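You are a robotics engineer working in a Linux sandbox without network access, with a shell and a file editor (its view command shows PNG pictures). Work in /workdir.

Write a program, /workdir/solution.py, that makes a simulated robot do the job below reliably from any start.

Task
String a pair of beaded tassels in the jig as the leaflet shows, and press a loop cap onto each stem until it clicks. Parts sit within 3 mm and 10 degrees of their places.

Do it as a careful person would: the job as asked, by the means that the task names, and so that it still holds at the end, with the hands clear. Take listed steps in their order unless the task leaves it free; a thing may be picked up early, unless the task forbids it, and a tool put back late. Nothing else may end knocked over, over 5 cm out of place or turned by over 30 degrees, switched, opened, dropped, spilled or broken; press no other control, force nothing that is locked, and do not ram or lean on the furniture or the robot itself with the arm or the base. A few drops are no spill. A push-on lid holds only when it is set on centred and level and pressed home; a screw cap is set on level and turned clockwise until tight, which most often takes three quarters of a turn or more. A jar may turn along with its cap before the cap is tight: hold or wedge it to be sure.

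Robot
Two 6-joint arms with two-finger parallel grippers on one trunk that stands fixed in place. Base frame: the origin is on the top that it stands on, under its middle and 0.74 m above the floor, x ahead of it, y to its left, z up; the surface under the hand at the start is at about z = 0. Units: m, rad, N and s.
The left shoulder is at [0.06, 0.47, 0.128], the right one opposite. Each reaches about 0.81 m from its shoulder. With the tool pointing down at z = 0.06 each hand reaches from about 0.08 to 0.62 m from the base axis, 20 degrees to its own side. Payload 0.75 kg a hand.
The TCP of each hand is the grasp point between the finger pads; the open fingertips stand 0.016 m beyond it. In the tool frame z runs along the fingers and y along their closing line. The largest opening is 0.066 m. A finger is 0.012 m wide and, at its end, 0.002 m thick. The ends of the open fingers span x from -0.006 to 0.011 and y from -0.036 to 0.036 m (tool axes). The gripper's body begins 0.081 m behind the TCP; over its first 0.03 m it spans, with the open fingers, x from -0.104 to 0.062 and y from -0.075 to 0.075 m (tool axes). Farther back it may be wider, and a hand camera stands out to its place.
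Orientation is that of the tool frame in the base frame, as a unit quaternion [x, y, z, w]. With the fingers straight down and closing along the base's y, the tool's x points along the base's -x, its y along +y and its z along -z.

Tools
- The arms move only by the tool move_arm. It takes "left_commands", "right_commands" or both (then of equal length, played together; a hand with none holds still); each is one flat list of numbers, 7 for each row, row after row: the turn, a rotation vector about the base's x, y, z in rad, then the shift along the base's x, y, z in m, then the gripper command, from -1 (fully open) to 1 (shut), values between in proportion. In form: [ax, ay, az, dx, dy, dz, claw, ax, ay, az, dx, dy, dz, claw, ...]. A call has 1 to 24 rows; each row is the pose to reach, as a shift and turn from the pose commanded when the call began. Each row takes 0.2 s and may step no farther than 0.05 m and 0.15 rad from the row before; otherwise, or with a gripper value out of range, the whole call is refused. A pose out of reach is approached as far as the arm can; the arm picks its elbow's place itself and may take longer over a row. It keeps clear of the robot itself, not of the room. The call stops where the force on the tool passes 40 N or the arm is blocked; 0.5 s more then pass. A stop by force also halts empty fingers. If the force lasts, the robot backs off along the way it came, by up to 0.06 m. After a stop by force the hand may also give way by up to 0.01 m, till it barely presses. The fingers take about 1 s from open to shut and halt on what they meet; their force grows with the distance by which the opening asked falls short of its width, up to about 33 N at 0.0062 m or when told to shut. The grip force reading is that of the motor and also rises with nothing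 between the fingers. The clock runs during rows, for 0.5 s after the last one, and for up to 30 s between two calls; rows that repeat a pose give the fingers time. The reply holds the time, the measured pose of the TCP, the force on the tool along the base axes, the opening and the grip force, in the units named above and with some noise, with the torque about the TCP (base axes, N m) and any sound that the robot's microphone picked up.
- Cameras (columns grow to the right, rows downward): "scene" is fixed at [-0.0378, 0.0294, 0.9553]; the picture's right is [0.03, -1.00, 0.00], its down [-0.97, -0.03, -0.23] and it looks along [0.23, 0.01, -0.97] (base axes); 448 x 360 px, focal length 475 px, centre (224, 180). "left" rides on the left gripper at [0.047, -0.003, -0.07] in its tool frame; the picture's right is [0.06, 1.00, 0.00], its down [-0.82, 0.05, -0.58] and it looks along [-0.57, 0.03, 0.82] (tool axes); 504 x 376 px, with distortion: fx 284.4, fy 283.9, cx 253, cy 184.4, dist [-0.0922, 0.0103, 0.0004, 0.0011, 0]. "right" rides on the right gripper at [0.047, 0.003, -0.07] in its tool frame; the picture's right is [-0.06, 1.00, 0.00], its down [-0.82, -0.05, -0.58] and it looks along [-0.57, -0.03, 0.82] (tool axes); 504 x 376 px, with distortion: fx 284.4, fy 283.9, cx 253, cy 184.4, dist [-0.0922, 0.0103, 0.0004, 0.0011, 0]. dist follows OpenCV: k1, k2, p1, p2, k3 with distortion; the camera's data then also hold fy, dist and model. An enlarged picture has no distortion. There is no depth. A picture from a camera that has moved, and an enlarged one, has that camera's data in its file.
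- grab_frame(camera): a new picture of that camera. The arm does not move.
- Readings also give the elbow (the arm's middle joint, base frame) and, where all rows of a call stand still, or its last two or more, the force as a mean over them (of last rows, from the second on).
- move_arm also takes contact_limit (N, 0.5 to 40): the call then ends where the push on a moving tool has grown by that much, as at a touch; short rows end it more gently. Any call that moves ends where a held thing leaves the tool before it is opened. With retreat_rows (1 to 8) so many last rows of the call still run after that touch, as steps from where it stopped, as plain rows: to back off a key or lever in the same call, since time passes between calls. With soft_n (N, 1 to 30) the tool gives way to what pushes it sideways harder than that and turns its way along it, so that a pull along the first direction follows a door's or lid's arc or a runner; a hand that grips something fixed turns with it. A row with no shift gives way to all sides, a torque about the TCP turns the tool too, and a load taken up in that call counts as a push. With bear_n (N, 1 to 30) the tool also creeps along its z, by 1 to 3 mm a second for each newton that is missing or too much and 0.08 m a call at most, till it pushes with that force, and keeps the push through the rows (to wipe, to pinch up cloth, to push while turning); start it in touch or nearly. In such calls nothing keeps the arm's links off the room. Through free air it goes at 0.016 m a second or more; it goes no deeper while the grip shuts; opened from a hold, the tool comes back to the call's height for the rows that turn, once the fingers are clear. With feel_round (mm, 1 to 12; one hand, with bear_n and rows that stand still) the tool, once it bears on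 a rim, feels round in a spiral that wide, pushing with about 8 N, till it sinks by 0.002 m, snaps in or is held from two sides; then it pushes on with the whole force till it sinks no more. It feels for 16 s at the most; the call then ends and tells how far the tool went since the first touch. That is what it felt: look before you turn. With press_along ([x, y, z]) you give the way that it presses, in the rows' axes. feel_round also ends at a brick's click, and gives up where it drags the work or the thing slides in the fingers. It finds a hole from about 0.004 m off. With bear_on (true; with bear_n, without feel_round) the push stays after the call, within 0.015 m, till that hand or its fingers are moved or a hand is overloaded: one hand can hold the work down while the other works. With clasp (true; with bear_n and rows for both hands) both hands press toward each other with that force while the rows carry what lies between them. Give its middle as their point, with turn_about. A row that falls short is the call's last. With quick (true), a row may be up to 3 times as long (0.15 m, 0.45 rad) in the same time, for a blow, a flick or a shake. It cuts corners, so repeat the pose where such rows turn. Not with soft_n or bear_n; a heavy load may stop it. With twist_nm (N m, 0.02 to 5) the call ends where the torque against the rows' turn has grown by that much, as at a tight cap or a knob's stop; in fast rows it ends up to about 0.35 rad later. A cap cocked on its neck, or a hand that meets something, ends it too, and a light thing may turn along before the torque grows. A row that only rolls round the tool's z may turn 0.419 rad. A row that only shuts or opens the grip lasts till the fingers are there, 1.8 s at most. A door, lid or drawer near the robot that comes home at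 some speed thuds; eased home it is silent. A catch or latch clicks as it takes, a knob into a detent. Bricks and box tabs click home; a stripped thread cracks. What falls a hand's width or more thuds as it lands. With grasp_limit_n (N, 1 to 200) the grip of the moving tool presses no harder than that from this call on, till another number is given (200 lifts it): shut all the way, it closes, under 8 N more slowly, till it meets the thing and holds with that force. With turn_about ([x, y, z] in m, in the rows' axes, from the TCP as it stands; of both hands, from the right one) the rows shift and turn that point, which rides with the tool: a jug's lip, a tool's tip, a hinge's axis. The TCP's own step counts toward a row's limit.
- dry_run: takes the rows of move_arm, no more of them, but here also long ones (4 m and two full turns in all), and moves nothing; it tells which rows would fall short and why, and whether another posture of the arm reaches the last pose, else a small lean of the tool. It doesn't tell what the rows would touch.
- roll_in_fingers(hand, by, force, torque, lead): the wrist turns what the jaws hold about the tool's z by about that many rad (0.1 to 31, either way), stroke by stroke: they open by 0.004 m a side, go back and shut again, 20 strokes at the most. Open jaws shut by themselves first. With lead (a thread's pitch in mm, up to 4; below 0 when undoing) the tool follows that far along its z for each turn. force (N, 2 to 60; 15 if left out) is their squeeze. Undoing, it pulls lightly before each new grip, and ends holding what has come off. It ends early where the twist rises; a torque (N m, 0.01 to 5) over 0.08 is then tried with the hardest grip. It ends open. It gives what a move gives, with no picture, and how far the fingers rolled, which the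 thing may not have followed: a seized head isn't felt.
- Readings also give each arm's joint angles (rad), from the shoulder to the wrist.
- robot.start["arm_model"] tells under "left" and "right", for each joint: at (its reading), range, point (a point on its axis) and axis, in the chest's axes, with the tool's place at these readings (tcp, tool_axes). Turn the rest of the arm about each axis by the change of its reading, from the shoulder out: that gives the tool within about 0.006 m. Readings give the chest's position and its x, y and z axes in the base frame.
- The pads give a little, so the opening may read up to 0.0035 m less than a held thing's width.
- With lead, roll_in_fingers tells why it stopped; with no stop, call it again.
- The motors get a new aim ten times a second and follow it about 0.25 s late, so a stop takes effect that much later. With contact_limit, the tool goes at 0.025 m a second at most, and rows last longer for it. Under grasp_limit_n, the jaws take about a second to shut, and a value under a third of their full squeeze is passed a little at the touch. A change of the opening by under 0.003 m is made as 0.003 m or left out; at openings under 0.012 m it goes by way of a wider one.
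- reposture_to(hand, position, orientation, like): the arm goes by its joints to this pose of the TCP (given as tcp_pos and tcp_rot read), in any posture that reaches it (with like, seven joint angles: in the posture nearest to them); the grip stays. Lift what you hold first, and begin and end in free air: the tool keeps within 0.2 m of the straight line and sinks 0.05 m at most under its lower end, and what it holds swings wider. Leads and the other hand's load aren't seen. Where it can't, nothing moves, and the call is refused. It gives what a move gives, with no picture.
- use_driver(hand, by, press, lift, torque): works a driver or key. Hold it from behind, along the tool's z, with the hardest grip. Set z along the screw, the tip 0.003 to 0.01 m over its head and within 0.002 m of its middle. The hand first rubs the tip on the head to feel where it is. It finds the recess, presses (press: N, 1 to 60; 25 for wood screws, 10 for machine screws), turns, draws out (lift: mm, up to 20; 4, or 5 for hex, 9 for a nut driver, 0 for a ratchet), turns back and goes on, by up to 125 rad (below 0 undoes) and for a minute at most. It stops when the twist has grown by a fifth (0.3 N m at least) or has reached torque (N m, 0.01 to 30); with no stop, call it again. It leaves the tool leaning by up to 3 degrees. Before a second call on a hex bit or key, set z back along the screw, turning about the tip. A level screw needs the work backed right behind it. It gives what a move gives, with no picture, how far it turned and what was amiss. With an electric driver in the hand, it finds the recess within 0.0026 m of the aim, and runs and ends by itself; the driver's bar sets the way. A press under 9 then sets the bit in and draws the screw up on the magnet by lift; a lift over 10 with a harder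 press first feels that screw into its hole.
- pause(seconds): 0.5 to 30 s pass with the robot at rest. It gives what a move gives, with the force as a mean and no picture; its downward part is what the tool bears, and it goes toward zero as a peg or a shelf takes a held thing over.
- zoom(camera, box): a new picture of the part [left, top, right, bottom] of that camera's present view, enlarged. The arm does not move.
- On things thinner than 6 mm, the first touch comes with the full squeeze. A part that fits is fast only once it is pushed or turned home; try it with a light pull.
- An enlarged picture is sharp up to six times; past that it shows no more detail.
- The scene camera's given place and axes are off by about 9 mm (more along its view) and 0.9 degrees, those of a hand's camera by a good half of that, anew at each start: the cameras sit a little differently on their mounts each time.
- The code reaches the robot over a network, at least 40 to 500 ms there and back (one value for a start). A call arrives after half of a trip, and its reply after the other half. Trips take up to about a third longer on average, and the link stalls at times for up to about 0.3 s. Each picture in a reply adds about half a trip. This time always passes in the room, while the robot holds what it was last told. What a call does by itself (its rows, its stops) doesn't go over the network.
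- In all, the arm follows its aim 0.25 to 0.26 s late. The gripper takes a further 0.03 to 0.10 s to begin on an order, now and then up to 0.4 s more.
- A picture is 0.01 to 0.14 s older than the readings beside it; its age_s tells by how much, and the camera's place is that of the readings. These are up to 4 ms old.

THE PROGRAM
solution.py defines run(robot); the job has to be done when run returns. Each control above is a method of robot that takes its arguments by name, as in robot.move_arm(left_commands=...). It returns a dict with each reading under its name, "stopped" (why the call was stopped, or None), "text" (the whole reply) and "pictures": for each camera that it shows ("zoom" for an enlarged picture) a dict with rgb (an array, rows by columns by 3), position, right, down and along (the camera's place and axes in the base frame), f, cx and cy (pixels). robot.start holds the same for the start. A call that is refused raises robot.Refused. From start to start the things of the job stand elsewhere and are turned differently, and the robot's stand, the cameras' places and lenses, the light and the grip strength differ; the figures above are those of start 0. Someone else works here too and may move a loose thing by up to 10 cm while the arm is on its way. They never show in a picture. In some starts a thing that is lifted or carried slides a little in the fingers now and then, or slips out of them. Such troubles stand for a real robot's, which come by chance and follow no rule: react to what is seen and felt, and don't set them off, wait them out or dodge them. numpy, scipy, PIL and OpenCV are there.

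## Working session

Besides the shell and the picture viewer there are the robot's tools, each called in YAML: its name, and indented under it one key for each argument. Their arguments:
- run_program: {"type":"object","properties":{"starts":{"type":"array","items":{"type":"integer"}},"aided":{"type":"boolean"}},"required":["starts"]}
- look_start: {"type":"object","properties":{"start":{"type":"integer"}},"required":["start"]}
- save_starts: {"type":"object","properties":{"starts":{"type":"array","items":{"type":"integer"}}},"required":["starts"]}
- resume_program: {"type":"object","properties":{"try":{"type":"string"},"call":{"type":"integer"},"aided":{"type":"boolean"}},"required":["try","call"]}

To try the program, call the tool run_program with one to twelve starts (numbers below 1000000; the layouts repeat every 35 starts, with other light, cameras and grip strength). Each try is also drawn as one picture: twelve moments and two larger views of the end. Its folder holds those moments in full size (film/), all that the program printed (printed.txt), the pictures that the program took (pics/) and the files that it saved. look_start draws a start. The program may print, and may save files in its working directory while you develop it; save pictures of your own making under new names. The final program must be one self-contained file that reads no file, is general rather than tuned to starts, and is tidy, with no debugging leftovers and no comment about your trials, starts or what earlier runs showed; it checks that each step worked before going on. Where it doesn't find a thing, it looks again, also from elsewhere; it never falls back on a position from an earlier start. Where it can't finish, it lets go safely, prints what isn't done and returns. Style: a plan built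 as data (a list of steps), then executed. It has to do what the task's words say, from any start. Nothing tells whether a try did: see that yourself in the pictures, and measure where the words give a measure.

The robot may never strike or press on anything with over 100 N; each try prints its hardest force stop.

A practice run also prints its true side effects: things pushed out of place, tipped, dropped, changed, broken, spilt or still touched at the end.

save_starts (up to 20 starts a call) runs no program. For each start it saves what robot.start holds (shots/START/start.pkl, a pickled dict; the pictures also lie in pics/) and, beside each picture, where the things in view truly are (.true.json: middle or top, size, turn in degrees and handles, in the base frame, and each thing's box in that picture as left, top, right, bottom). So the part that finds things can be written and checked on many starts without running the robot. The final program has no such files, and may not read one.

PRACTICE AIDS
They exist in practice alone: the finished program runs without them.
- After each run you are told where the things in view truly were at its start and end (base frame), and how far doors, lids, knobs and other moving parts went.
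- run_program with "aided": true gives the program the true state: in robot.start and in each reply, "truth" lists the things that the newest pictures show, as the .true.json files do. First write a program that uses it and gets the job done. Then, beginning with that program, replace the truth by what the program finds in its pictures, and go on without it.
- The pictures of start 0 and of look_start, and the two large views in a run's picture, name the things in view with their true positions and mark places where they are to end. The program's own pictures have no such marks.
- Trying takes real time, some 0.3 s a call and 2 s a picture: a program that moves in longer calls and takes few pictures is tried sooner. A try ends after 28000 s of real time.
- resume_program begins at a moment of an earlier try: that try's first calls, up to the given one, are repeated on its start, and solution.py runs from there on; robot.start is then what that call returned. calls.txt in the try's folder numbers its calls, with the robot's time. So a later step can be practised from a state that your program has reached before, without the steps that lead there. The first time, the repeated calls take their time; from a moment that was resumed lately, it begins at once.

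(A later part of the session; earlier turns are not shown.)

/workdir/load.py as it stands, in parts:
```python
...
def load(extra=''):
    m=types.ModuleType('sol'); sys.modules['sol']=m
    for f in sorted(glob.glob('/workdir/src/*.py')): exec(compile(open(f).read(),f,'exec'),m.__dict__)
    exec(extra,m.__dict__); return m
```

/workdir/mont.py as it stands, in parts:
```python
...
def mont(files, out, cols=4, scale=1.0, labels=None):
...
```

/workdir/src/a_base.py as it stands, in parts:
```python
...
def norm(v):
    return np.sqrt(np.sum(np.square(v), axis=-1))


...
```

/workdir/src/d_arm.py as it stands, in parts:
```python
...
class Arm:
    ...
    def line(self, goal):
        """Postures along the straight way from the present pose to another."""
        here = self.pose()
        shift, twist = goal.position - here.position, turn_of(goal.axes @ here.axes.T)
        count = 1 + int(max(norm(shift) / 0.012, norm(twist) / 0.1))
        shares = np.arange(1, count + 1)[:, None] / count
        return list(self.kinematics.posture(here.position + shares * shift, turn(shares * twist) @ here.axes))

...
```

run_program:
  starts: [271,275,281,282,283,284,285,286,287,288,289,290]

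```text
start 271: the program ran to its end; ended at 1069 s after 609 calls; force stops 0; side effects: none; picture: runs/056_start271/film.png
truly, at the start (base frame, m): tassel jig middle [0.25, 0.014, 0.021], turned -36.0 degrees; pink tassel middle [0.309, 0.261, 0.09], turned 90.0 degrees; brass bell cap middle [0.281, 0.203, 0.016], turned 150.0 degrees; pink silk ball middle [0.378, 0.211, 0.012], turned 65.0 degrees; stone spacer middle [0.199, 0.218, 0.013], turned 14.0 degrees; green drum bead middle [0.211, 0.274, 0.019], turned 108.0 degrees; stone spacer middle [0.262, 0.297, 0.005], turned 180.0 degrees; pearl bead middle [0.162, 0.241, 0.007], turned -171.0 degrees; pink tassel middle [0.309, -0.281, 0.09], turned 90.0 degrees; brass bell cap middle [0.265, -0.316, 0.013], turned 23.0 degrees; pink silk ball middle [0.22, -0.229, 0.02], turned -1.0 degrees; stone spacer middle [0.197, -0.169, 0.013], turned 90.0 degrees; green drum bead middle [0.309, -0.225, 0.019], turned 90.0 degrees; stone spacer middle [0.309, -0.169, 0.013], turned 90.0 degrees; brass loop cap middle [0.212, 0.119, 0.011], turned -100.0 degrees; brass loop cap middle [0.236, -0.266, 0.015], turned 48.0 degrees
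truly, at the end (base frame, m): tassel jig middle [0.25, 0.014, 0.021], turned -36.0 degrees; pink tassel middle [0.209, 0.043, 0.096], turned 67.0 degrees; brass bell cap middle [0.209, 0.043, 0.084], turned 137.0 degrees; pink silk ball middle [0.21, 0.044, 0.103], turned 43.0 degrees; stone spacer middle [0.21, 0.043, 0.119], turned 6.0 degrees; green drum bead middle [0.209, 0.043, 0.135], turned 78.0 degrees; stone spacer middle [0.21, 0.043, 0.15], turned 136.0 degrees; pearl bead middle [0.209, 0.043, 0.162], turned -171.0 degrees; pink tassel middle [0.291, -0.015, 0.096], turned 150.0 degrees; brass bell cap middle [0.291, -0.014, 0.084], turned 154.0 degrees; pink silk ball middle [0.291, -0.015, 0.103], turned 70.0 degrees; pearl bead middle [0.291, -0.015, 0.162], turned 8.0 degrees; brass loop cap middle [0.209, 0.043, 0.182], turned 145.0 degrees; brass loop cap middle [0.291, -0.015, 0.182], turned -35.0 degrees; pink scarf middle [0.345, 0.458, 0.018], its own corners [[0.384, 0.433, 0.001], [0.445, 0.54, 0.001], [0.25, 0.551, 0.001], [0.216, 0.391, 0.001]], 37% lying open; yellow t-shirt middle [0.322, -0.494, 0.009], its own corners (two of the hem, then the upper outer ends) [[0.388, -0.373, 0.002], [0.381, -0.375, 0.016], [0.459, -0.475, 0.009], [0.468, -0.485, 0.01]], the middle of its top edge [0.226, -0.397, 0.023], 32% lying open
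Both tassels are strung and both caps have clicked.

start 275: the program ran to its end; ended at 1012 s after 595 calls; force stops 0; side effects: none; picture: runs/056_start275/film.png
truly, at the start (base frame, m): tassel jig middle [0.233, 0.04, 0.021], turned -90.0 degrees; pink tassel middle [0.309, 0.311, 0.09], turned 90.0 degrees; brass bell cap middle [0.189, 0.237, 0.016], turned 162.0 degrees; pink silk ball middle [0.309, 0.255, 0.02], turned 90.0 degrees; stone spacer middle [0.242, 0.258, 0.013], turned 138.0 degrees; green drum bead middle [0.197, 0.311, 0.019], turned 90.0 degrees; stone spacer middle [0.342, 0.175, 0.009], turned -140.0 degrees; pink tassel middle [0.307, -0.247, 0.09], turned 88.0 degrees; brass bell cap middle [0.251, -0.245, 0.016], turned 88.0 degrees; pink silk ball middle [0.207, -0.155, 0.02], turned -128.0 degrees; stone spacer middle [0.267, -0.075, 0.005], turned 36.0 degrees; green drum bead middle [0.319, -0.198, 0.019], turned 119.0 degrees; stone spacer middle [0.311, -0.135, 0.013], turned 88.0 degrees; pearl bead middle [0.195, -0.243, 0.015], turned 88.0 degrees; brass loop cap middle [0.277, -0.19, 0.015], turned 103.0 degrees; tassel leaflet middle [0.511, 0.04, 0.133], turned -86.0 degrees
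truly, at the end (base frame, m): tassel jig middle [0.233, 0.04, 0.021], turned -90.0 degrees; pink tassel middle [0.233, 0.09, 0.096], turned 61.0 degrees; brass bell cap middle [0.233, 0.089, 0.084], turned 170.0 degrees; pink silk ball middle [0.233, 0.09, 0.103], turned 61.0 degrees; stone spacer middle [0.234, 0.09, 0.119], turned 130.0 degrees; green drum bead middle [0.233, 0.09, 0.135], turned 79.0 degrees; stone spacer middle [0.234, 0.09, 0.15], turned -175.0 degrees; pearl bead middle [0.233, 0.09, 0.162], turned -147.0 degrees; pink tassel middle [0.233, -0.009, 0.096], turned 129.0 degrees; brass bell cap middle [0.233, -0.01, 0.084], turned 118.0 degrees; pink silk ball middle [0.233, -0.009, 0.103], turned -116.0 degrees; stone spacer middle [0.233, -0.01, 0.15], turned 65.0 degrees; green drum bead middle [0.233, -0.01, 0.135], turned 146.0 degrees; stone spacer middle [0.232, -0.009, 0.119], turned 101.0 degrees; pearl bead middle [0.233, -0.01, 0.162], turned 89.0 degrees; brass loop cap middle [0.233, 0.09, 0.182], turned -90.0 degrees
Both tassels are strung and both caps have clicked.

start 281: the program ran to its end; ended at 1060 s after 593 calls; force stops 0; side effects: none; picture: runs/056_start281/film.png
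truly, at the start (base frame, m): tassel jig middle [0.235, 0.021, 0.021], turned 56.0 degrees; pink tassel middle [0.309, 0.311, 0.09], turned 90.0 degrees; brass bell cap middle [0.253, 0.311, 0.016], turned 90.0 degrees; pink silk ball middle [0.325, 0.267, 0.02], turned 60.0 degrees; green drum bead middle [0.272, 0.147, 0.011], turned 76.0 degrees; stone spacer middle [0.343, 0.173, 0.008], turned -79.0 degrees; pearl bead middle [0.07, 0.269, 0.007], turned 0.0 degrees; pink tassel middle [0.309, -0.231, 0.09], turned 90.0 degrees; brass bell cap middle [0.229, -0.266, 0.013], turned -156.0 degrees; pink silk ball middle [0.197, -0.175, 0.02], turned 90.0 degrees; stone spacer middle [0.197, -0.119, 0.013], turned 90.0 degrees; green drum bead middle [0.353, -0.102, 0.01], turned 89.0 degrees; stone spacer middle [0.179, -0.245, 0.013], turned 117.0 degrees; pearl bead middle [0.146, -0.129, 0.008], turned 13.0 degrees; brass loop cap middle [0.214, 0.178, 0.015], turned 69.0 degrees; brass loop cap middle [0.253, -0.175, 0.02], turned 90.0 degrees
truly, at the end (base frame, m): tassel jig middle [0.235, 0.021, 0.021], turned 56.0 degrees; pink tassel middle [0.263, 0.062, 0.096], turned 64.0 degrees; brass bell cap middle [0.262, 0.062, 0.084], turned 81.0 degrees; pink silk ball middle [0.263, 0.062, 0.103], turned 28.0 degrees; stone spacer middle [0.263, 0.062, 0.15], turned 116.0 degrees; green drum bead middle [0.262, 0.062, 0.135], turned 64.0 degrees; stone spacer middle [0.262, 0.062, 0.119], turned -100.0 degrees; pearl bead middle [0.263, 0.063, 0.162], turned 44.0 degrees; pink tassel middle [0.207, -0.021, 0.096], turned 146.0 degrees; brass bell cap middle [0.207, -0.02, 0.084], turned -31.0 degrees; pink silk ball middle [0.207, -0.021, 0.103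], turned 52.0 degrees; stone spacer middle [0.206, -0.021, 0.15], turned 91.0 degrees; green drum bead middle [0.207, -0.021, 0.135], turned 81.0 degrees; stone spacer middle [0.207, -0.021, 0.119], turned 137.0 degrees; pearl bead middle [0.207, -0.021, 0.162], turned 48.0 degrees; brass loop cap middle [0.263, 0.062, 0.182], turned 56.0 degrees
Both tassels are strung and both caps have clicked.

start 282: the program ran to its end; ended at 1249 s after 583 calls; force stops 0; side effects: none; picture: runs/056_start282/film.png
truly, at the start (base frame, m): tassel jig middle [0.247, -0.012, 0.021], turned -180.0 degrees; pink tassel middle [0.359, 0.261, 0.09], turned 90.0 degrees; brass bell cap middle [0.303, 0.261, 0.016], turned 90.0 degrees; pink silk ball middle [0.359, 0.205, 0.02], turned 90.0 degrees; stone spacer middle [0.18, 0.253, 0.005], turned 1.0 degrees; green drum bead middle [0.231, 0.097, 0.01], turned -1.0 degrees; stone spacer middle [0.361, 0.164, 0.013], turned -74.0 degrees; pearl bead middle [0.25, 0.246, 0.015], turned -4.0 degrees; pink tassel middle [0.359, -0.281, 0.09], turned 90.0 degrees; brass bell cap middle [0.303, -0.281, 0.016], turned 90.0 degrees; pink silk ball middle [0.343, -0.212, 0.02], turned 172.0 degrees; stone spacer middle [0.242, -0.127, 0.005], turned 135.0 degrees; green drum bead middle [0.232, -0.305, 0.019], turned 10.0 degrees; stone spacer middle [0.213, -0.185, 0.008], turned 8.0 degrees; pearl bead middle [0.308, -0.316, 0.007], turned -17.0 degrees; brass loop cap middle [0.234, 0.176, 0.015], turned 42.0 degrees
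truly, at the end (base frame, m): tassel jig middle [0.247, -0.012, 0.021], turned -180.0 degrees; pink tassel middle [0.197, -0.013, 0.096], turned 110.0 degrees; brass bell cap middle [0.197, -0.014, 0.084], turned -150.0 degrees; pink silk ball middle [0.197, -0.014, 0.103], turned 161.0 degrees; stone spacer middle [0.197, -0.013, 0.15], turned 96.0 degrees; green drum bead middle [0.197, -0.013, 0.135], turned 179.0 degrees; stone spacer middle [0.197, -0.013, 0.119], turned 16.0 degrees; pearl bead middle [0.197, -0.014, 0.162], turned -173.0 degrees; pink tassel middle [0.297, -0.012, 0.096], turned 100.0 degrees; brass bell cap middle [0.297, -0.012, 0.084], turned 19.0 degrees; pink silk ball middle [0.296, -0.011, 0.103], turned -53.0 degrees; stone spacer middle [0.297, -0.012, 0.119], turned 134.0 degrees; green drum bead middle [0.296, -0.012, 0.135], turned -45.0 degrees; stone spacer middle [0.296, -0.012, 0.15], turned -71.0 degrees; pearl bead middle [0.297, -0.012, 0.162], turned 73.0 degrees; brass loop cap middle [0.198, -0.013, 0.183], turned 179.0 degrees
Both tassels are strung and both caps have clicked.

start 283: the program ran to its end; ended at 907 s after 535 calls; force stops 0; side effects: none; picture: runs/056_start283/film.png
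truly, at the start (base frame, m): tassel jig middle [0.23, -0.002, 0.021], turned 164.0 degrees; pink tassel middle [0.309, 0.211, 0.09], turned 90.0 degrees; brass bell cap middle [0.276, 0.161, 0.016], turned -79.0 degrees; pink silk ball middle [0.333, 0.171, 0.02], turned -174.0 degrees; stone spacer middle [0.233, 0.186, 0.013], turned 120.0 degrees; green drum bead middle [0.175, 0.143, 0.019], turned 129.0 degrees; stone spacer middle [0.346, 0.229, 0.005], turned -82.0 degrees; pink tassel middle [0.309, -0.331, 0.09], turned 90.0 degrees; brass bell cap middle [0.163, -0.211, 0.013], turned -132.0 degrees; pink silk ball middle [0.179, -0.313, 0.02], turned -50.0 degrees; stone spacer middle [0.24, -0.262, 0.013], turned -98.0 degrees; green drum bead middle [0.309, -0.275, 0.019], turned 90.0 degrees; stone spacer middle [0.341, -0.226, 0.009], turned 146.0 degrees; pearl bead middle [0.357, -0.189, 0.008], turned 122.0 degrees; brass loop cap middle [0.234, 0.147, 0.015], turned 96.0 degrees; brass loop cap middle [0.228, -0.181, 0.007], turned -130.0 degrees
truly, at the end (base frame, m): tassel jig middle [0.23, -0.002, 0.021], turned 164.0 degrees; pink tassel middle [0.182, 0.011, 0.096], turned 76.0 degrees; brass bell cap middle [0.182, 0.011, 0.084], turned -102.0 degrees; pink silk ball middle [0.182, 0.012, 0.103], turned 157.0 degrees; stone spacer middle [0.182, 0.011, 0.119], turned 107.0 degrees; green drum bead middle [0.182, 0.011, 0.135], turned 107.0 degrees; stone spacer middle [0.182, 0.012, 0.15], turned -138.0 degrees; pearl bead middle [0.182, 0.012, 0.162], turned -62.0 degrees; pink tassel middle [0.277, -0.015, 0.096], turned 152.0 degrees; brass bell cap middle [0.277, -0.015, 0.084], turned -155.0 degrees; pink silk ball middle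 [0.278, -0.015, 0.103], turned 39.0 degrees; stone spacer middle [0.277, -0.015, 0.119], turned -60.0 degrees; green drum bead middle [0.277, -0.015, 0.135], turned -166.0 degrees; stone spacer middle [0.277, -0.015, 0.15], turned -123.0 degrees; pearl bead middle [0.278, -0.015, 0.162], turned 124.0 degrees; brass loop cap middle [0.182, 0.011, 0.182], turned 164.0 degrees
Both tassels are strung and both caps have clicked.

start 284: the program ran to its end; ended at 1063 s after 555 calls; force stops 0; side effects: none; picture: runs/056_start284/film.png
truly, at the start (base frame, m): tassel jig middle [0.248, 0.149, 0.021], turned 166.0 degrees; pink tassel middle [0.309, 0.361, 0.09], turned 90.0 degrees; brass bell cap middle [0.253, 0.361, 0.016], turned 90.0 degrees; pink silk ball middle [0.312, 0.293, 0.02], turned 76.0 degrees; stone spacer middle [0.197, 0.305, 0.013], turned 90.0 degrees; green drum bead middle [0.271, 0.323, 0.019], turned -74.0 degrees; stone spacer middle [0.332, 0.232, 0.013], turned -22.0 degrees; pearl bead middle [0.041, 0.308, 0.007], turned -52.0 degrees; pink tassel middle [0.309, -0.181, 0.09], turned 90.0 degrees; brass bell cap middle [0.253, -0.181, 0.016], turned 90.0 degrees; pink silk ball middle [0.197, -0.125, 0.02], turned 90.0 degrees; stone spacer middle [0.197, -0.069, 0.013], turned 90.0 degrees; green drum bead middle [0.38, -0.044, 0.011], turned -154.0 degrees; stone spacer middle [0.333, -0.138, 0.013], turned -162.0 degrees; pearl bead middle [0.335, -0.102, 0.015], turned 100.0 degrees; brass loop cap middle [0.178, 0.235, 0.015], turned -61.0 degrees
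truly, at the end (base frame, m): tassel jig middle [0.248, 0.149, 0.021], turned 166.0 degrees; pink tassel middle [0.199, 0.161, 0.096], turned 42.0 degrees; brass bell cap middle [0.199, 0.162, 0.084], turned 61.0 degrees; pink silk ball middle [0.2, 0.161, 0.103], turned 48.0 degrees; stone spacer middle [0.199, 0.161, 0.119], turned 76.0 degrees; green drum bead middle [0.2, 0.161, 0.135], turned -104.0 degrees; stone spacer middle [0.199, 0.161, 0.15], turned -43.0 degrees; pearl bead middle [0.2, 0.161, 0.162], turned -23.0 degrees; pink tassel middle [0.296, 0.137, 0.096], turned 136.0 degrees; brass bell cap middle [0.295, 0.138, 0.084], turned 10.0 degrees; pink silk ball middle [0.296, 0.137, 0.103], turned 24.0 degrees; stone spacer middle [0.295, 0.138, 0.15], turned 121.0 degrees; green drum bead middle [0.296, 0.137, 0.135], turned -142.0 degrees; stone spacer middle [0.295, 0.138, 0.119], turned 132.0 degrees; pearl bead middle [0.295, 0.137, 0.162], turned 33.0 degrees; brass loop cap middle [0.199, 0.161, 0.182], turned 166.0 degrees
Both tassels are strung and both caps have clicked.

start 285: the program ran to its end; ended at 894 s after 542 calls; force stops 0; side effects: none; picture: runs/056_start285/film.png
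truly, at the start (base frame, m): tassel jig middle [0.21, -0.02, 0.021], turned 175.0 degrees; pink tassel middle [0.309, 0.261, 0.09], turned 90.0 degrees; brass bell cap middle [0.253, 0.261, 0.016], turned 90.0 degrees; pink silk ball middle [0.309, 0.205, 0.02], turned 90.0 degrees; green drum bead middle [0.197, 0.261, 0.019], turned 90.0 degrees; stone spacer middle [0.309, 0.149, 0.013], turned 90.0 degrees; pearl bead middle [0.062, 0.227, 0.007], turned 95.0 degrees; pink tassel middle [0.31, -0.284, 0.09], turned 90.0 degrees; brass bell cap middle [0.254, -0.284, 0.016], turned 90.0 degrees; pink silk ball middle [0.213, -0.196, 0.02], turned -80.0 degrees; stone spacer middle [0.178, -0.125, 0.005], turned -130.0 degrees; green drum bead middle [0.327, -0.244, 0.019], turned -175.0 degrees; stone spacer middle [0.309, -0.172, 0.013], turned 90.0 degrees; pearl bead middle [0.191, -0.295, 0.015], turned 145.0 degrees; brass loop cap middle [0.266, 0.113, 0.007], turned -172.0 degrees; brass loop cap middle [0.246, -0.237, 0.015], turned 1.0 degrees
truly, at the end (base frame, m): tassel jig middle [0.21, -0.02, 0.021], turned 175.0 degrees; pink tassel middle [0.16, -0.016, 0.096], turned 78.0 degrees; brass bell cap middle [0.16, -0.016, 0.084], turned 76.0 degrees; pink silk ball middle [0.161, -0.016, 0.103], turned 32.0 degrees; stone spacer middle [0.16, -0.016, 0.15], turned 5.0 degrees; green drum bead middle [0.16, -0.016, 0.135], turned 106.0 degrees; stone spacer middle [0.16, -0.016, 0.119], turned 79.0 degrees; pearl bead middle [0.16, -0.016, 0.162], turned 152.0 degrees; pink tassel middle [0.26, -0.024, 0.096], turned 137.0 degrees; brass bell cap middle [0.26, -0.025, 0.084], turned 124.0 degrees; pink silk ball middle [0.26, -0.025, 0.103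], turned -79.0 degrees; stone spacer middle [0.26, -0.025, 0.15], turned -117.0 degrees; green drum bead middle [0.26, -0.024, 0.135], turned -114.0 degrees; stone spacer middle [0.26, -0.025, 0.119], turned 90.0 degrees; pearl bead middle [0.26, -0.024, 0.162], turned 159.0 degrees; brass loop cap middle [0.16, -0.016, 0.182], turned -4.0 degrees
Both tassels are strung and both caps have clicked.

start 286: the program ran to its end; ended at 1031 s after 602 calls; force stops 0; side effects: none; picture: runs/056_start286/film.png
truly, at the start (base frame, m): tassel jig middle [0.266, 0.025, 0.021], turned -163.0 degrees; pink tassel middle [0.309, 0.311, 0.09], turned 90.0 degrees; brass bell cap middle [0.253, 0.311, 0.016], turned 90.0 degrees; pink silk ball middle [0.309, 0.255, 0.02], turned 90.0 degrees; stone spacer middle [0.123, 0.278, 0.005], turned 158.0 degrees; green drum bead middle [0.192, 0.354, 0.01], turned 178.0 degrees; stone spacer middle [0.333, 0.217, 0.013], turned -16.0 degrees; pearl bead middle [0.248, 0.264, 0.015], turned -150.0 degrees; pink tassel middle [0.309, -0.231, 0.09], turned 90.0 degrees; brass bell cap middle [0.175, -0.244, 0.016], turned -164.0 degrees; pink silk ball middle [0.197, -0.175, 0.02], turned 90.0 degrees; stone spacer middle [0.209, -0.083, 0.009], turned 4.0 degrees; green drum bead middle [0.309, -0.175, 0.019], turned 90.0 degrees; stone spacer middle [0.334, -0.087, 0.009], turned -99.0 degrees; pearl bead middle [0.142, -0.114, 0.007], turned 6.0 degrees; brass loop cap middle [0.21, 0.235, 0.015], turned 103.0 degrees
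truly, at the end (base frame, m): tassel jig middle [0.266, 0.025, 0.021], turned -163.0 degrees; pink tassel middle [0.314, 0.04, 0.096], turned 88.0 degrees; brass bell cap middle [0.314, 0.04, 0.084], turned 78.0 degrees; pink silk ball middle [0.314, 0.04, 0.103], turned 56.0 degrees; stone spacer middle [0.314, 0.04, 0.15], turned 89.0 degrees; green drum bead middle [0.314, 0.04, 0.135], turned 104.0 degrees; stone spacer middle [0.314, 0.04, 0.119], turned -43.0 degrees; pearl bead middle [0.314, 0.04, 0.162], turned -168.0 degrees; pink tassel middle [0.219, 0.01, 0.096], turned 152.0 degrees; brass bell cap middle [0.219, 0.01, 0.084], turned -161.0 degrees; pink silk ball middle [0.218, 0.01, 0.103], turned 16.0 degrees; stone spacer middle [0.219, 0.01, 0.119], turned 174.0 degrees; green drum bead middle [0.219, 0.01, 0.135], turned 118.0 degrees; stone spacer middle [0.219, 0.01, 0.15], turned -84.0 degrees; pearl bead middle [0.219, 0.011, 0.162], turned -9.0 degrees; brass loop cap middle [0.314, 0.04, 0.182], turned 18.0 degrees
Both tassels are strung and both caps have clicked.

start 287: the program ran to its end; ended at 1049 s after 582 calls; force stops 0; side effects: none; picture: runs/056_start287/film.png
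truly, at the start (base frame, m): tassel jig middle [0.185, 0.005, 0.021], turned 114.0 degrees; pink tassel middle [0.309, 0.261, 0.09], turned 90.0 degrees; brass bell cap middle [0.301, 0.099, 0.008], turned 53.0 degrees; pink silk ball middle [0.309, 0.205, 0.02], turned 90.0 degrees; stone spacer middle [0.123, 0.21, 0.005], turned -109.0 degrees; green drum bead middle [0.212, 0.274, 0.019], turned -81.0 degrees; stone spacer middle [0.318, 0.155, 0.013], turned 144.0 degrees; pearl bead middle [0.255, 0.224, 0.015], turned 169.0 degrees; pink tassel middle [0.309, -0.281, 0.09], turned 90.0 degrees; brass bell cap middle [0.253, -0.281, 0.016], turned 90.0 degrees; pink silk ball middle [0.197, -0.225, 0.02], turned 90.0 degrees; stone spacer middle [0.213, -0.168, 0.013], turned 177.0 degrees; green drum bead middle [0.33, -0.228, 0.019], turned 46.0 degrees; stone spacer middle [0.331, -0.144, 0.013], turned 103.0 degrees; pearl bead middle [0.197, -0.281, 0.015], turned 90.0 degrees; brass loop cap middle [0.147, 0.135, 0.006], turned 0.0 degrees
truly, at the end (base frame, m): tassel jig middle [0.185, 0.005, 0.021], turned 114.0 degrees; pink tassel middle [0.165, 0.05, 0.096], turned 29.0 degrees; brass bell cap middle [0.165, 0.051, 0.084], turned 30.0 degrees; pink silk ball middle [0.165, 0.051, 0.103], turned 69.0 degrees; stone spacer middle [0.165, 0.051, 0.15], turned -139.0 degrees; green drum bead middle [0.165, 0.05, 0.135], turned -111.0 degrees; stone spacer middle [0.164, 0.05, 0.119], turned 155.0 degrees; pearl bead middle [0.165, 0.05, 0.162], turned 138.0 degrees; pink tassel middle [0.206, -0.041, 0.096], turned 166.0 degrees; brass bell cap middle [0.206, -0.041, 0.084], turned 127.0 degrees; pink silk ball middle [0.205, -0.041, 0.103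], turned 127.0 degrees; stone spacer middle [0.205, -0.041, 0.119], turned -178.0 degrees; green drum bead middle [0.206, -0.041, 0.135], turned 78.0 degrees; stone spacer middle [0.206, -0.041, 0.15], turned 114.0 degrees; pearl bead middle [0.206, -0.041, 0.162], turned 94.0 degrees; brass loop cap middle [0.165, 0.05, 0.182], turned 114.0 degrees
Both tassels are strung and both caps have clicked.

start 288: the program ran to its end; ended at 890 s after 531 calls; force stops 0; side effects: none; picture: runs/056_start288/film.png
truly, at the start (base frame, m): tassel jig middle [0.215, 0.082, 0.021], turned -169.0 degrees; pink tassel middle [0.309, 0.311, 0.09], turned 90.0 degrees; brass bell cap middle [0.253, 0.311, 0.016], turned 90.0 degrees; pink silk ball middle [0.309, 0.255, 0.02], turned 90.0 degrees; stone spacer middle [0.219, 0.271, 0.013], turned 176.0 degrees; green drum bead middle [0.197, 0.311, 0.019], turned 90.0 degrees; stone spacer middle [0.309, 0.199, 0.013], turned 90.0 degrees; pearl bead middle [0.072, 0.256, 0.007], turned -140.0 degrees; pink tassel middle [0.309, -0.231, 0.09], turned 90.0 degrees; brass bell cap middle [0.253, -0.231, 0.016], turned 90.0 degrees; pink silk ball middle [0.197, -0.175, 0.02], turned 90.0 degrees; stone spacer middle [0.229, -0.083, 0.005], turned -9.0 degrees; green drum bead middle [0.143, -0.065, 0.011], turned 162.0 degrees; stone spacer middle [0.319, -0.175, 0.013], turned -54.0 degrees; pearl bead middle [0.141, -0.244, 0.008], turned -130.0 degrees; brass loop cap middle [0.219, 0.217, 0.015], turned 3.0 degrees
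truly, at the end (base frame, m): tassel jig middle [0.215, 0.082, 0.021], turned -169.0 degrees; pink tassel middle [0.264, 0.091, 0.096], turned 127.0 degrees; brass bell cap middle [0.264, 0.091, 0.084], turned 118.0 degrees; pink silk ball middle [0.264, 0.091, 0.103], turned 126.0 degrees; stone spacer middle [0.264, 0.091, 0.119], turned -139.0 degrees; green drum bead middle [0.265, 0.091, 0.135], turned 128.0 degrees; stone spacer middle [0.265, 0.091, 0.15], turned 131.0 degrees; pearl bead middle [0.265, 0.091, 0.162], turned -56.0 degrees; pink tassel middle [0.165, 0.072, 0.096], turned 127.0 degrees; brass bell cap middle [0.166, 0.073, 0.084], turned 59.0 degrees; pink silk ball middle [0.166, 0.072, 0.103], turned -22.0 degrees; stone spacer middle [0.165, 0.072, 0.15], turned -123.0 degrees; green drum bead middle [0.165, 0.072, 0.135], turned 153.0 degrees; stone spacer middle [0.166, 0.072, 0.119], turned 146.0 degrees; pearl bead middle [0.165, 0.072, 0.162], turned 11.0 degrees; brass loop cap middle [0.264, 0.091, 0.183], turned -169.0 degrees
Both tassels are strung and both caps have clicked.

start 289: the program ran to its end; ended at 1096 s after 583 calls; force stops 0; side effects: none; picture: runs/056_start289/film.png
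truly, at the start (base frame, m): tassel jig middle [0.326, 0.074, 0.021], turned -23.0 degrees; pink tassel middle [0.359, 0.361, 0.09], turned 90.0 degrees; brass bell cap middle [0.303, 0.361, 0.016], turned 90.0 degrees; pink silk ball middle [0.424, 0.306, 0.012], turned 118.0 degrees; stone spacer middle [0.125, 0.343, 0.005], turned 121.0 degrees; green drum bead middle [0.249, 0.374, 0.019], turned 162.0 degrees; stone spacer middle [0.359, 0.249, 0.013], turned 90.0 degrees; pearl bead middle [0.185, 0.322, 0.007], turned 61.0 degrees; pink tassel middle [0.359, -0.168, 0.09], turned 95.0 degrees; brass bell cap middle [0.289, -0.19, 0.016], turned 171.0 degrees; pink silk ball middle [0.283, -0.115, 0.02], turned 156.0 degrees; stone spacer middle [0.238, -0.065, 0.013], turned 95.0 degrees; green drum bead middle [0.354, -0.112, 0.019], turned 95.0 degrees; stone spacer middle [0.35, -0.056, 0.013], turned 95.0 degrees; pearl bead middle [0.248, -0.177, 0.015], turned 95.0 degrees; brass loop cap middle [0.354, 0.194, 0.007], turned -44.0 degrees
truly, at the end (base frame, m): tassel jig middle [0.326, 0.074, 0.021], turned -23.0 degrees; pink tassel middle [0.28, 0.094, 0.096], turned 50.0 degrees; brass bell cap middle [0.281, 0.094, 0.084], turned 55.0 degrees; pink silk ball middle [0.28, 0.094, 0.103], turned 163.0 degrees; stone spacer middle [0.28, 0.094, 0.15], turned -163.0 degrees; green drum bead middle [0.281, 0.094, 0.135], turned 134.0 degrees; stone spacer middle [0.281, 0.094, 0.119], turned 75.0 degrees; pearl bead middle [0.28, 0.094, 0.162], turned 46.0 degrees; pink tassel middle [0.372, 0.054, 0.096], turned 156.0 degrees; brass bell cap middle [0.372, 0.054, 0.084], turned -132.0 degrees; pink silk ball middle [0.372, 0.054, 0.103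], turned 125.0 degrees; stone spacer middle [0.372, 0.054, 0.119], turned 125.0 degrees; green drum bead middle [0.372, 0.054, 0.135], turned -163.0 degrees; stone spacer middle [0.372, 0.054, 0.15], turned 140.0 degrees; pearl bead middle [0.372, 0.054, 0.162], turned 128.0 degrees; brass loop cap middle [0.28, 0.094, 0.182], turned -23.0 degrees
Both tassels are strung and both caps have clicked.

start 290: the program ran to its end; ended at 1196 s after 592 calls; force stops 0; side effects: none; picture: runs/056_start290/film.png
truly, at the start (base frame, m): tassel jig middle [0.275, -0.002, 0.021], turned 175.0 degrees; pink tassel middle [0.309, 0.311, 0.09], turned 90.0 degrees; brass bell cap middle [0.253, 0.311, 0.016], turned 90.0 degrees; pink silk ball middle [0.322, 0.265, 0.02], turned 123.0 degrees; stone spacer middle [0.117, 0.285, 0.005], turned -34.0 degrees; green drum bead middle [0.174, 0.355, 0.01], turned -1.0 degrees; stone spacer middle [0.329, 0.221, 0.013], turned -49.0 degrees; pearl bead middle [0.253, 0.255, 0.015], turned 90.0 degrees; pink tassel middle [0.309, -0.231, 0.09], turned 90.0 degrees; brass bell cap middle [0.238, -0.239, 0.016], turned -69.0 degrees; pink silk ball middle [0.184, -0.164, 0.02], turned -42.0 degrees; stone spacer middle [0.22, -0.104, 0.013], turned -170.0 degrees; green drum bead middle [0.328, -0.191, 0.019], turned -128.0 degrees; stone spacer middle [0.342, -0.114, 0.009], turned -76.0 degrees; pearl bead middle [0.197, -0.231, 0.015], turned 90.0 degrees; brass loop cap middle [0.197, 0.199, 0.02], turned 90.0 degrees
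truly, at the end (base frame, m): tassel jig middle [0.275, -0.002, 0.021], turned 175.0 degrees; pink tassel middle [0.225, 0.002, 0.096], turned 10.0 degrees; brass bell cap middle [0.226, 0.002, 0.084], turned 75.0 degrees; pink silk ball middle [0.225, 0.001, 0.103], turned 78.0 degrees; stone spacer middle [0.225, 0.001, 0.15], turned -46.0 degrees; green drum bead middle [0.225, 0.001, 0.135], turned -62.0 degrees; stone spacer middle [0.226, 0.002, 0.119], turned -83.0 degrees; pearl bead middle [0.225, 0.001, 0.162], turned 62.0 degrees; pink tassel middle [0.325, -0.005, 0.096], turned 63.0 degrees; brass bell cap middle [0.326, -0.006, 0.084], turned -43.0 degrees; pink silk ball middle [0.326, -0.005, 0.103], turned 59.0 degrees; stone spacer middle [0.326, -0.005, 0.119], turned -85.0 degrees; green drum bead middle [0.326, -0.005, 0.135], turned 131.0 degrees; stone spacer middle [0.326, -0.005, 0.15], turned -39.0 degrees; pearl bead middle [0.325, -0.006, 0.162], turned -19.0 degrees; brass loop cap middle [0.225, 0.002, 0.182], turned 175.0 degrees
Both tassels are strung and both caps have clicked.
```

```bash
cd /workdir; cat tmp/ends.py; python3 tmp/ends.py 056
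```

```text
import sys,glob
from PIL import Image, ImageDraw
run=sys.argv[1]
dirs=sorted(glob.glob(f'runs/{run}_start*'))
W=Image.new('RGB',(4*400,3*400))
for i,d in enumerate(dirs[:12]):
    f=sorted(glob.glob(d+'/film/11_*'))[0]
    im=Image.open(f).convert('RGB')
    W.paste(im.crop((170,90,470,390)).resize((400,400),Image.LANCZOS),((i%4)*400,(i//4)*400))
    ImageDraw.Draw(W).text(((i%4)*400+4,(i//4)*400+4),d[-3:],fill=(255,0,0))
W.save('tmp/ends.png')
W=Image.new('RGB',(6*260,4*260))
k=0
for d in dirs[:12]:
    z=sorted(glob.glob(d+'/pics/*_zoom.png'),key=lambda p:int(p.split('/')[-1].split('_')[0]))
    for f in z[-2:]:
        im=Image.open(f).convert('RGB'); im.thumbnail((260,260))
        W.paste(im,((k%6)*260,(k//6)*260)); ImageDraw.Draw(W).text(((k%6)*260+4,(k//6)*260+4),d[-3:]+' '+f.split('/')[-1],fill=(255,0,0)); k+=1
W.save('tmp/ends2.png')
```

View /workdir/tmp/ends.png

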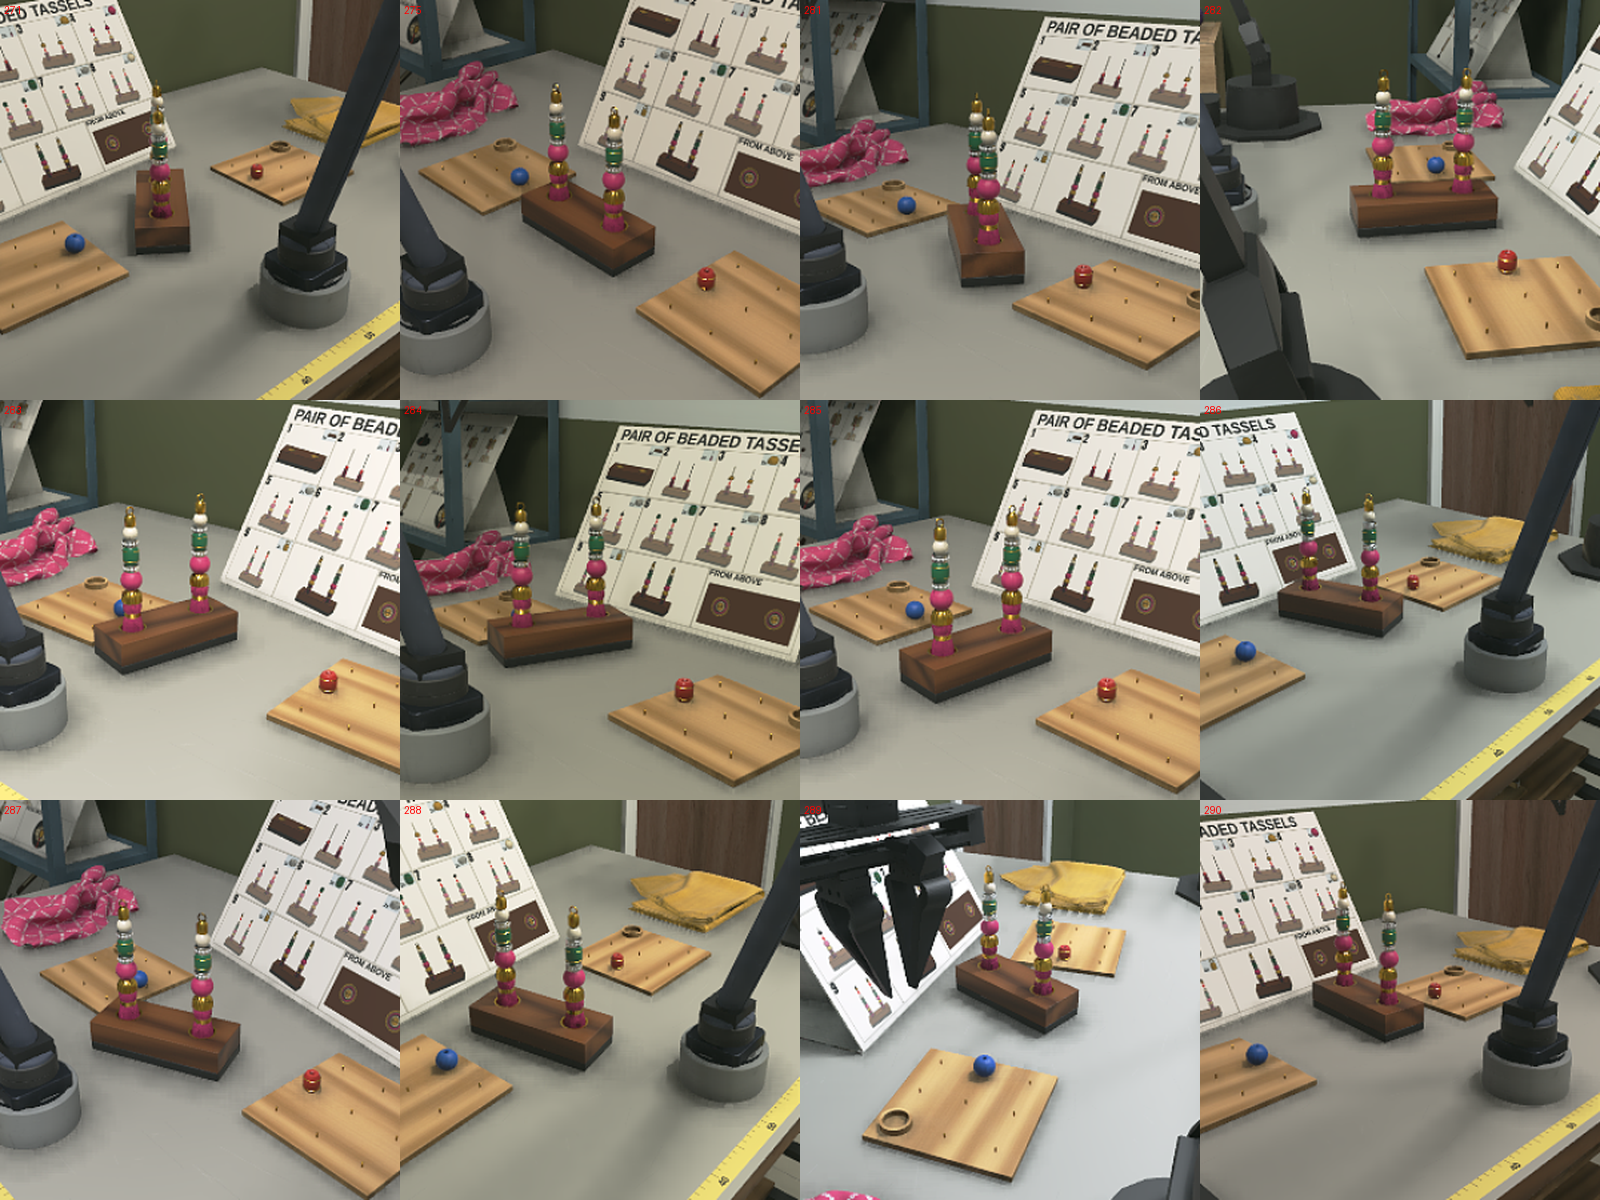

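```bash
cd /workdir; export PYTHONPATH=.:tmp:$PYTHONPATH; cat > tmp/loops.py <<'E'
import sys,glob,json,cv2,numpy as np,mont
run=sys.argv[1]; jigs=eval(sys.argv[2]); ims=[];lab=[]
for s,(x,y,yaw) in jigs.items():
    d=np.array([np.cos(np.radians(yaw)),np.sin(np.radians(yaw)),0])
    fs=sorted(glob.glob(f'runs/{run}_start{s}/pics/*_zoom.json'),key=lambda p:int(p.split('/')[-1].split('_')[0]))
    for sg in (1,-1):
        c=np.array([x,y,.189])+sg*.05*d
        for f in fs[::-1]:
            j=json.load(open(f)); R=np.array([j['right'],j['down'],j['along']]); p=np.array(j['position'])
            ray=R.T@np.array([(252-j['cx'])/j['f'],(188-j['cy'])/j['f'],1]); ray/=np.linalg.norm(ray)
            if np.linalg.norm(np.cross(c-p,ray))<.022 and np.linalg.norm(c-p)<.2: break
        im=cv2.imread(f[:-5]+'.png'); c=p+ray*np.linalg.norm(c-p)
        pr=lambda q:(lambda l:np.array([j['cx'],j['cy']])+j['f']*l[:2]/l[2])(R@(q-p))
        a,b=pr(c-.012*d),pr(c+.012*d); n=np.array([-(b-a)[1],(b-a)[0]]); n*=95/np.linalg.norm(n)
        for k in (-1,1): cv2.line(im,tuple(int(v) for v in a+k*n),tuple(int(v) for v in b+k*n),(255,255,0),2,cv2.LINE_AA)
        ims.append(cv2.resize(im[18:358,82:422],(260,260),interpolation=cv2.INTER_AREA)); lab.append(f'{s} {f.split("/")[-1][:3]}')
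mont.mont(ims,'tmp/m.png',6,1,lab)
E
python3 tmp/loops.py 056 "{271:(.25,.014,-36),275:(.233,.04,-90),281:(.235,.021,56),282:(.247,-.012,180),283:(.23,-.002,164),284:(.248,.149,166),285:(.21,-.02,175),286:(.266,.025,-163),287:(.185,.005,114),288:(.215,.082,-169),289:(.326,.074,-23),290:(.275,-.002,175)}"; cat src/i_cap.py
```

```text
# ---------------------------------------------------------------- the loop caps

# Where the middle of a cap's top lies when the fingertips, shut on its loop, bear on it.
TIP_SPOT = np.array([4, 0, 15.7]) * MM
LOOP_JAWS, LOOP_TOLERANCE = 18 * MM, 8 * DEG
PRESS_FORCES = (8, 14, 19, 23, 26)


def loop_error(room, cap):
    """By how much a cap has to turn for its loop to run along the jig."""
    loop, wanted = cap.axes[:, 0], room.lengthwise()
    return (np.arctan2(np.cross(loop, wanted)[2], loop @ wanted) + np.pi / 2) % np.pi - np.pi / 2


def on_loop(cap, yaw, pitch):
    """The tool's pose with the fingertips on a cap's top."""
    axes = tool_axes(yaw, pitch)
    return Pose(cap.position + UP * KINDS["loop cap"].foot - axes @ TIP_SPOT, axes)


def choose_stroke(room, stem, cap, active):
    """An arm, a yaw to take the loop at, a yaw to turn it to, and a pitch; the turn is as complete as can be."""
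    error, options = loop_error(room, cap), []
    first = np.arctan2(cap.axes[1, 0], cap.axes[0, 0])
    start, extra, share, pitch = grid([first, first + np.pi], [0, -np.pi * np.sign(error)], [1, 0.5],
                                      np.arange(-30, 31, 10) * DEG).T
    end = start + (error + extra) * share
    for arm in room.arms:
        stations = [shifted(on_loop(cap, start, pitch), UP * APPROACH)]
        stations += [on_loop(cap, yaw, pitch) for yaw in np.linspace(start, end, 6)]
        costs = pose_costs(room.obstacles(arm, [stem]), stations, LOOP_JAWS, 2 * MM)
        costs += (pitch / (12 * DEG)) ** 2 + np.abs(end - start) + 30 * (share < 1) + 3 * (arm is not active)
        options.append((costs.min(), arm, *np.c_[start, end, pitch][costs.argmin()]))
    cost, *stroke = min(options, key=lambda option: option[0])
    if not np.isfinite(cost):
        raise Trouble("there is no way to the loop")
    return stroke


def press(room, arm, stem, goal):
    """Bears down on a cap ever harder till it clicks, and eases off."""
    for force in PRESS_FORCES:
        if room.has_clicked(stem) or arm.push(goal, TIP_SPOT, -UP * force):
            break
        DEV('down', arm, goal, TIP_SPOT)  # dev
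    arm.glide(goal, 0.3)


def fasten(room, stem, kind):
    """Takes a cap by its loop, turns the loop along the jig and presses the cap home."""
    for _ in range(4):
        if stem.strung[-1] is not kind:
            string(room, stem, kind)
        arm = next((arm for arm in room.arms if not is_parked(arm)), stem.arm)
        cap = find_topmost(room, arm, stem)
        if cap is None:
            if not room.has_clicked(stem):
                stem.strung.pop()
                room.stale = True
            raise Trouble("the loop cap does not show on its stem")
        if room.has_clicked(stem) and abs(loop_error(room, cap)) < LOOP_TOLERANCE:
            return
        arm, start, end, pitch = choose_stroke(room, stem, cap, arm)
        arm.jaws = LOOP_JAWS
        travel(room, arm, shifted(on_loop(cap, start, pitch), UP * APPROACH))
        cap = (find_upright(arm, LOOPED_CAP, cap.position, SEARCH_REACH, kind.colour)
               or find_upright(arm, LOOPED_CAP, cap.position, WIDE_REACH, kind.colour))
        if cap is None:
            raise Trouble("the loop cap does not show from above")
        stem.tip = np.r_[cap.position[:2], stem.tip[2]]
        descend(arm, shifted(on_loop(cap, start, pitch), UP * 2.5 * MM), UP * APPROACH)
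        arm.set_jaws(0, grasp_limit_n=GRIP_FORCE)
        DEV('shut', arm)  # dev
        if arm.opening < 4 * MM:
            yaws = np.linspace(start, end, 2 + int(abs(end - start) / 0.15))
            arm.follow(list(arm.kinematics.posture(*on_loop(cap, yaws, pitch + 0 * yaws))), 0.5)
            DEV('hover', arm, on_loop(cap, end, pitch), TIP_SPOT)  # dev
            if not room.has_clicked(stem):
                press(room, arm, stem, on_loop(cap, end, pitch))
        withdraw(arm, stem, LOOP_JAWS)
    raise Trouble("the loop does not run along the jig" if room.has_clicked(stem) else "the loop cap did not click")
```

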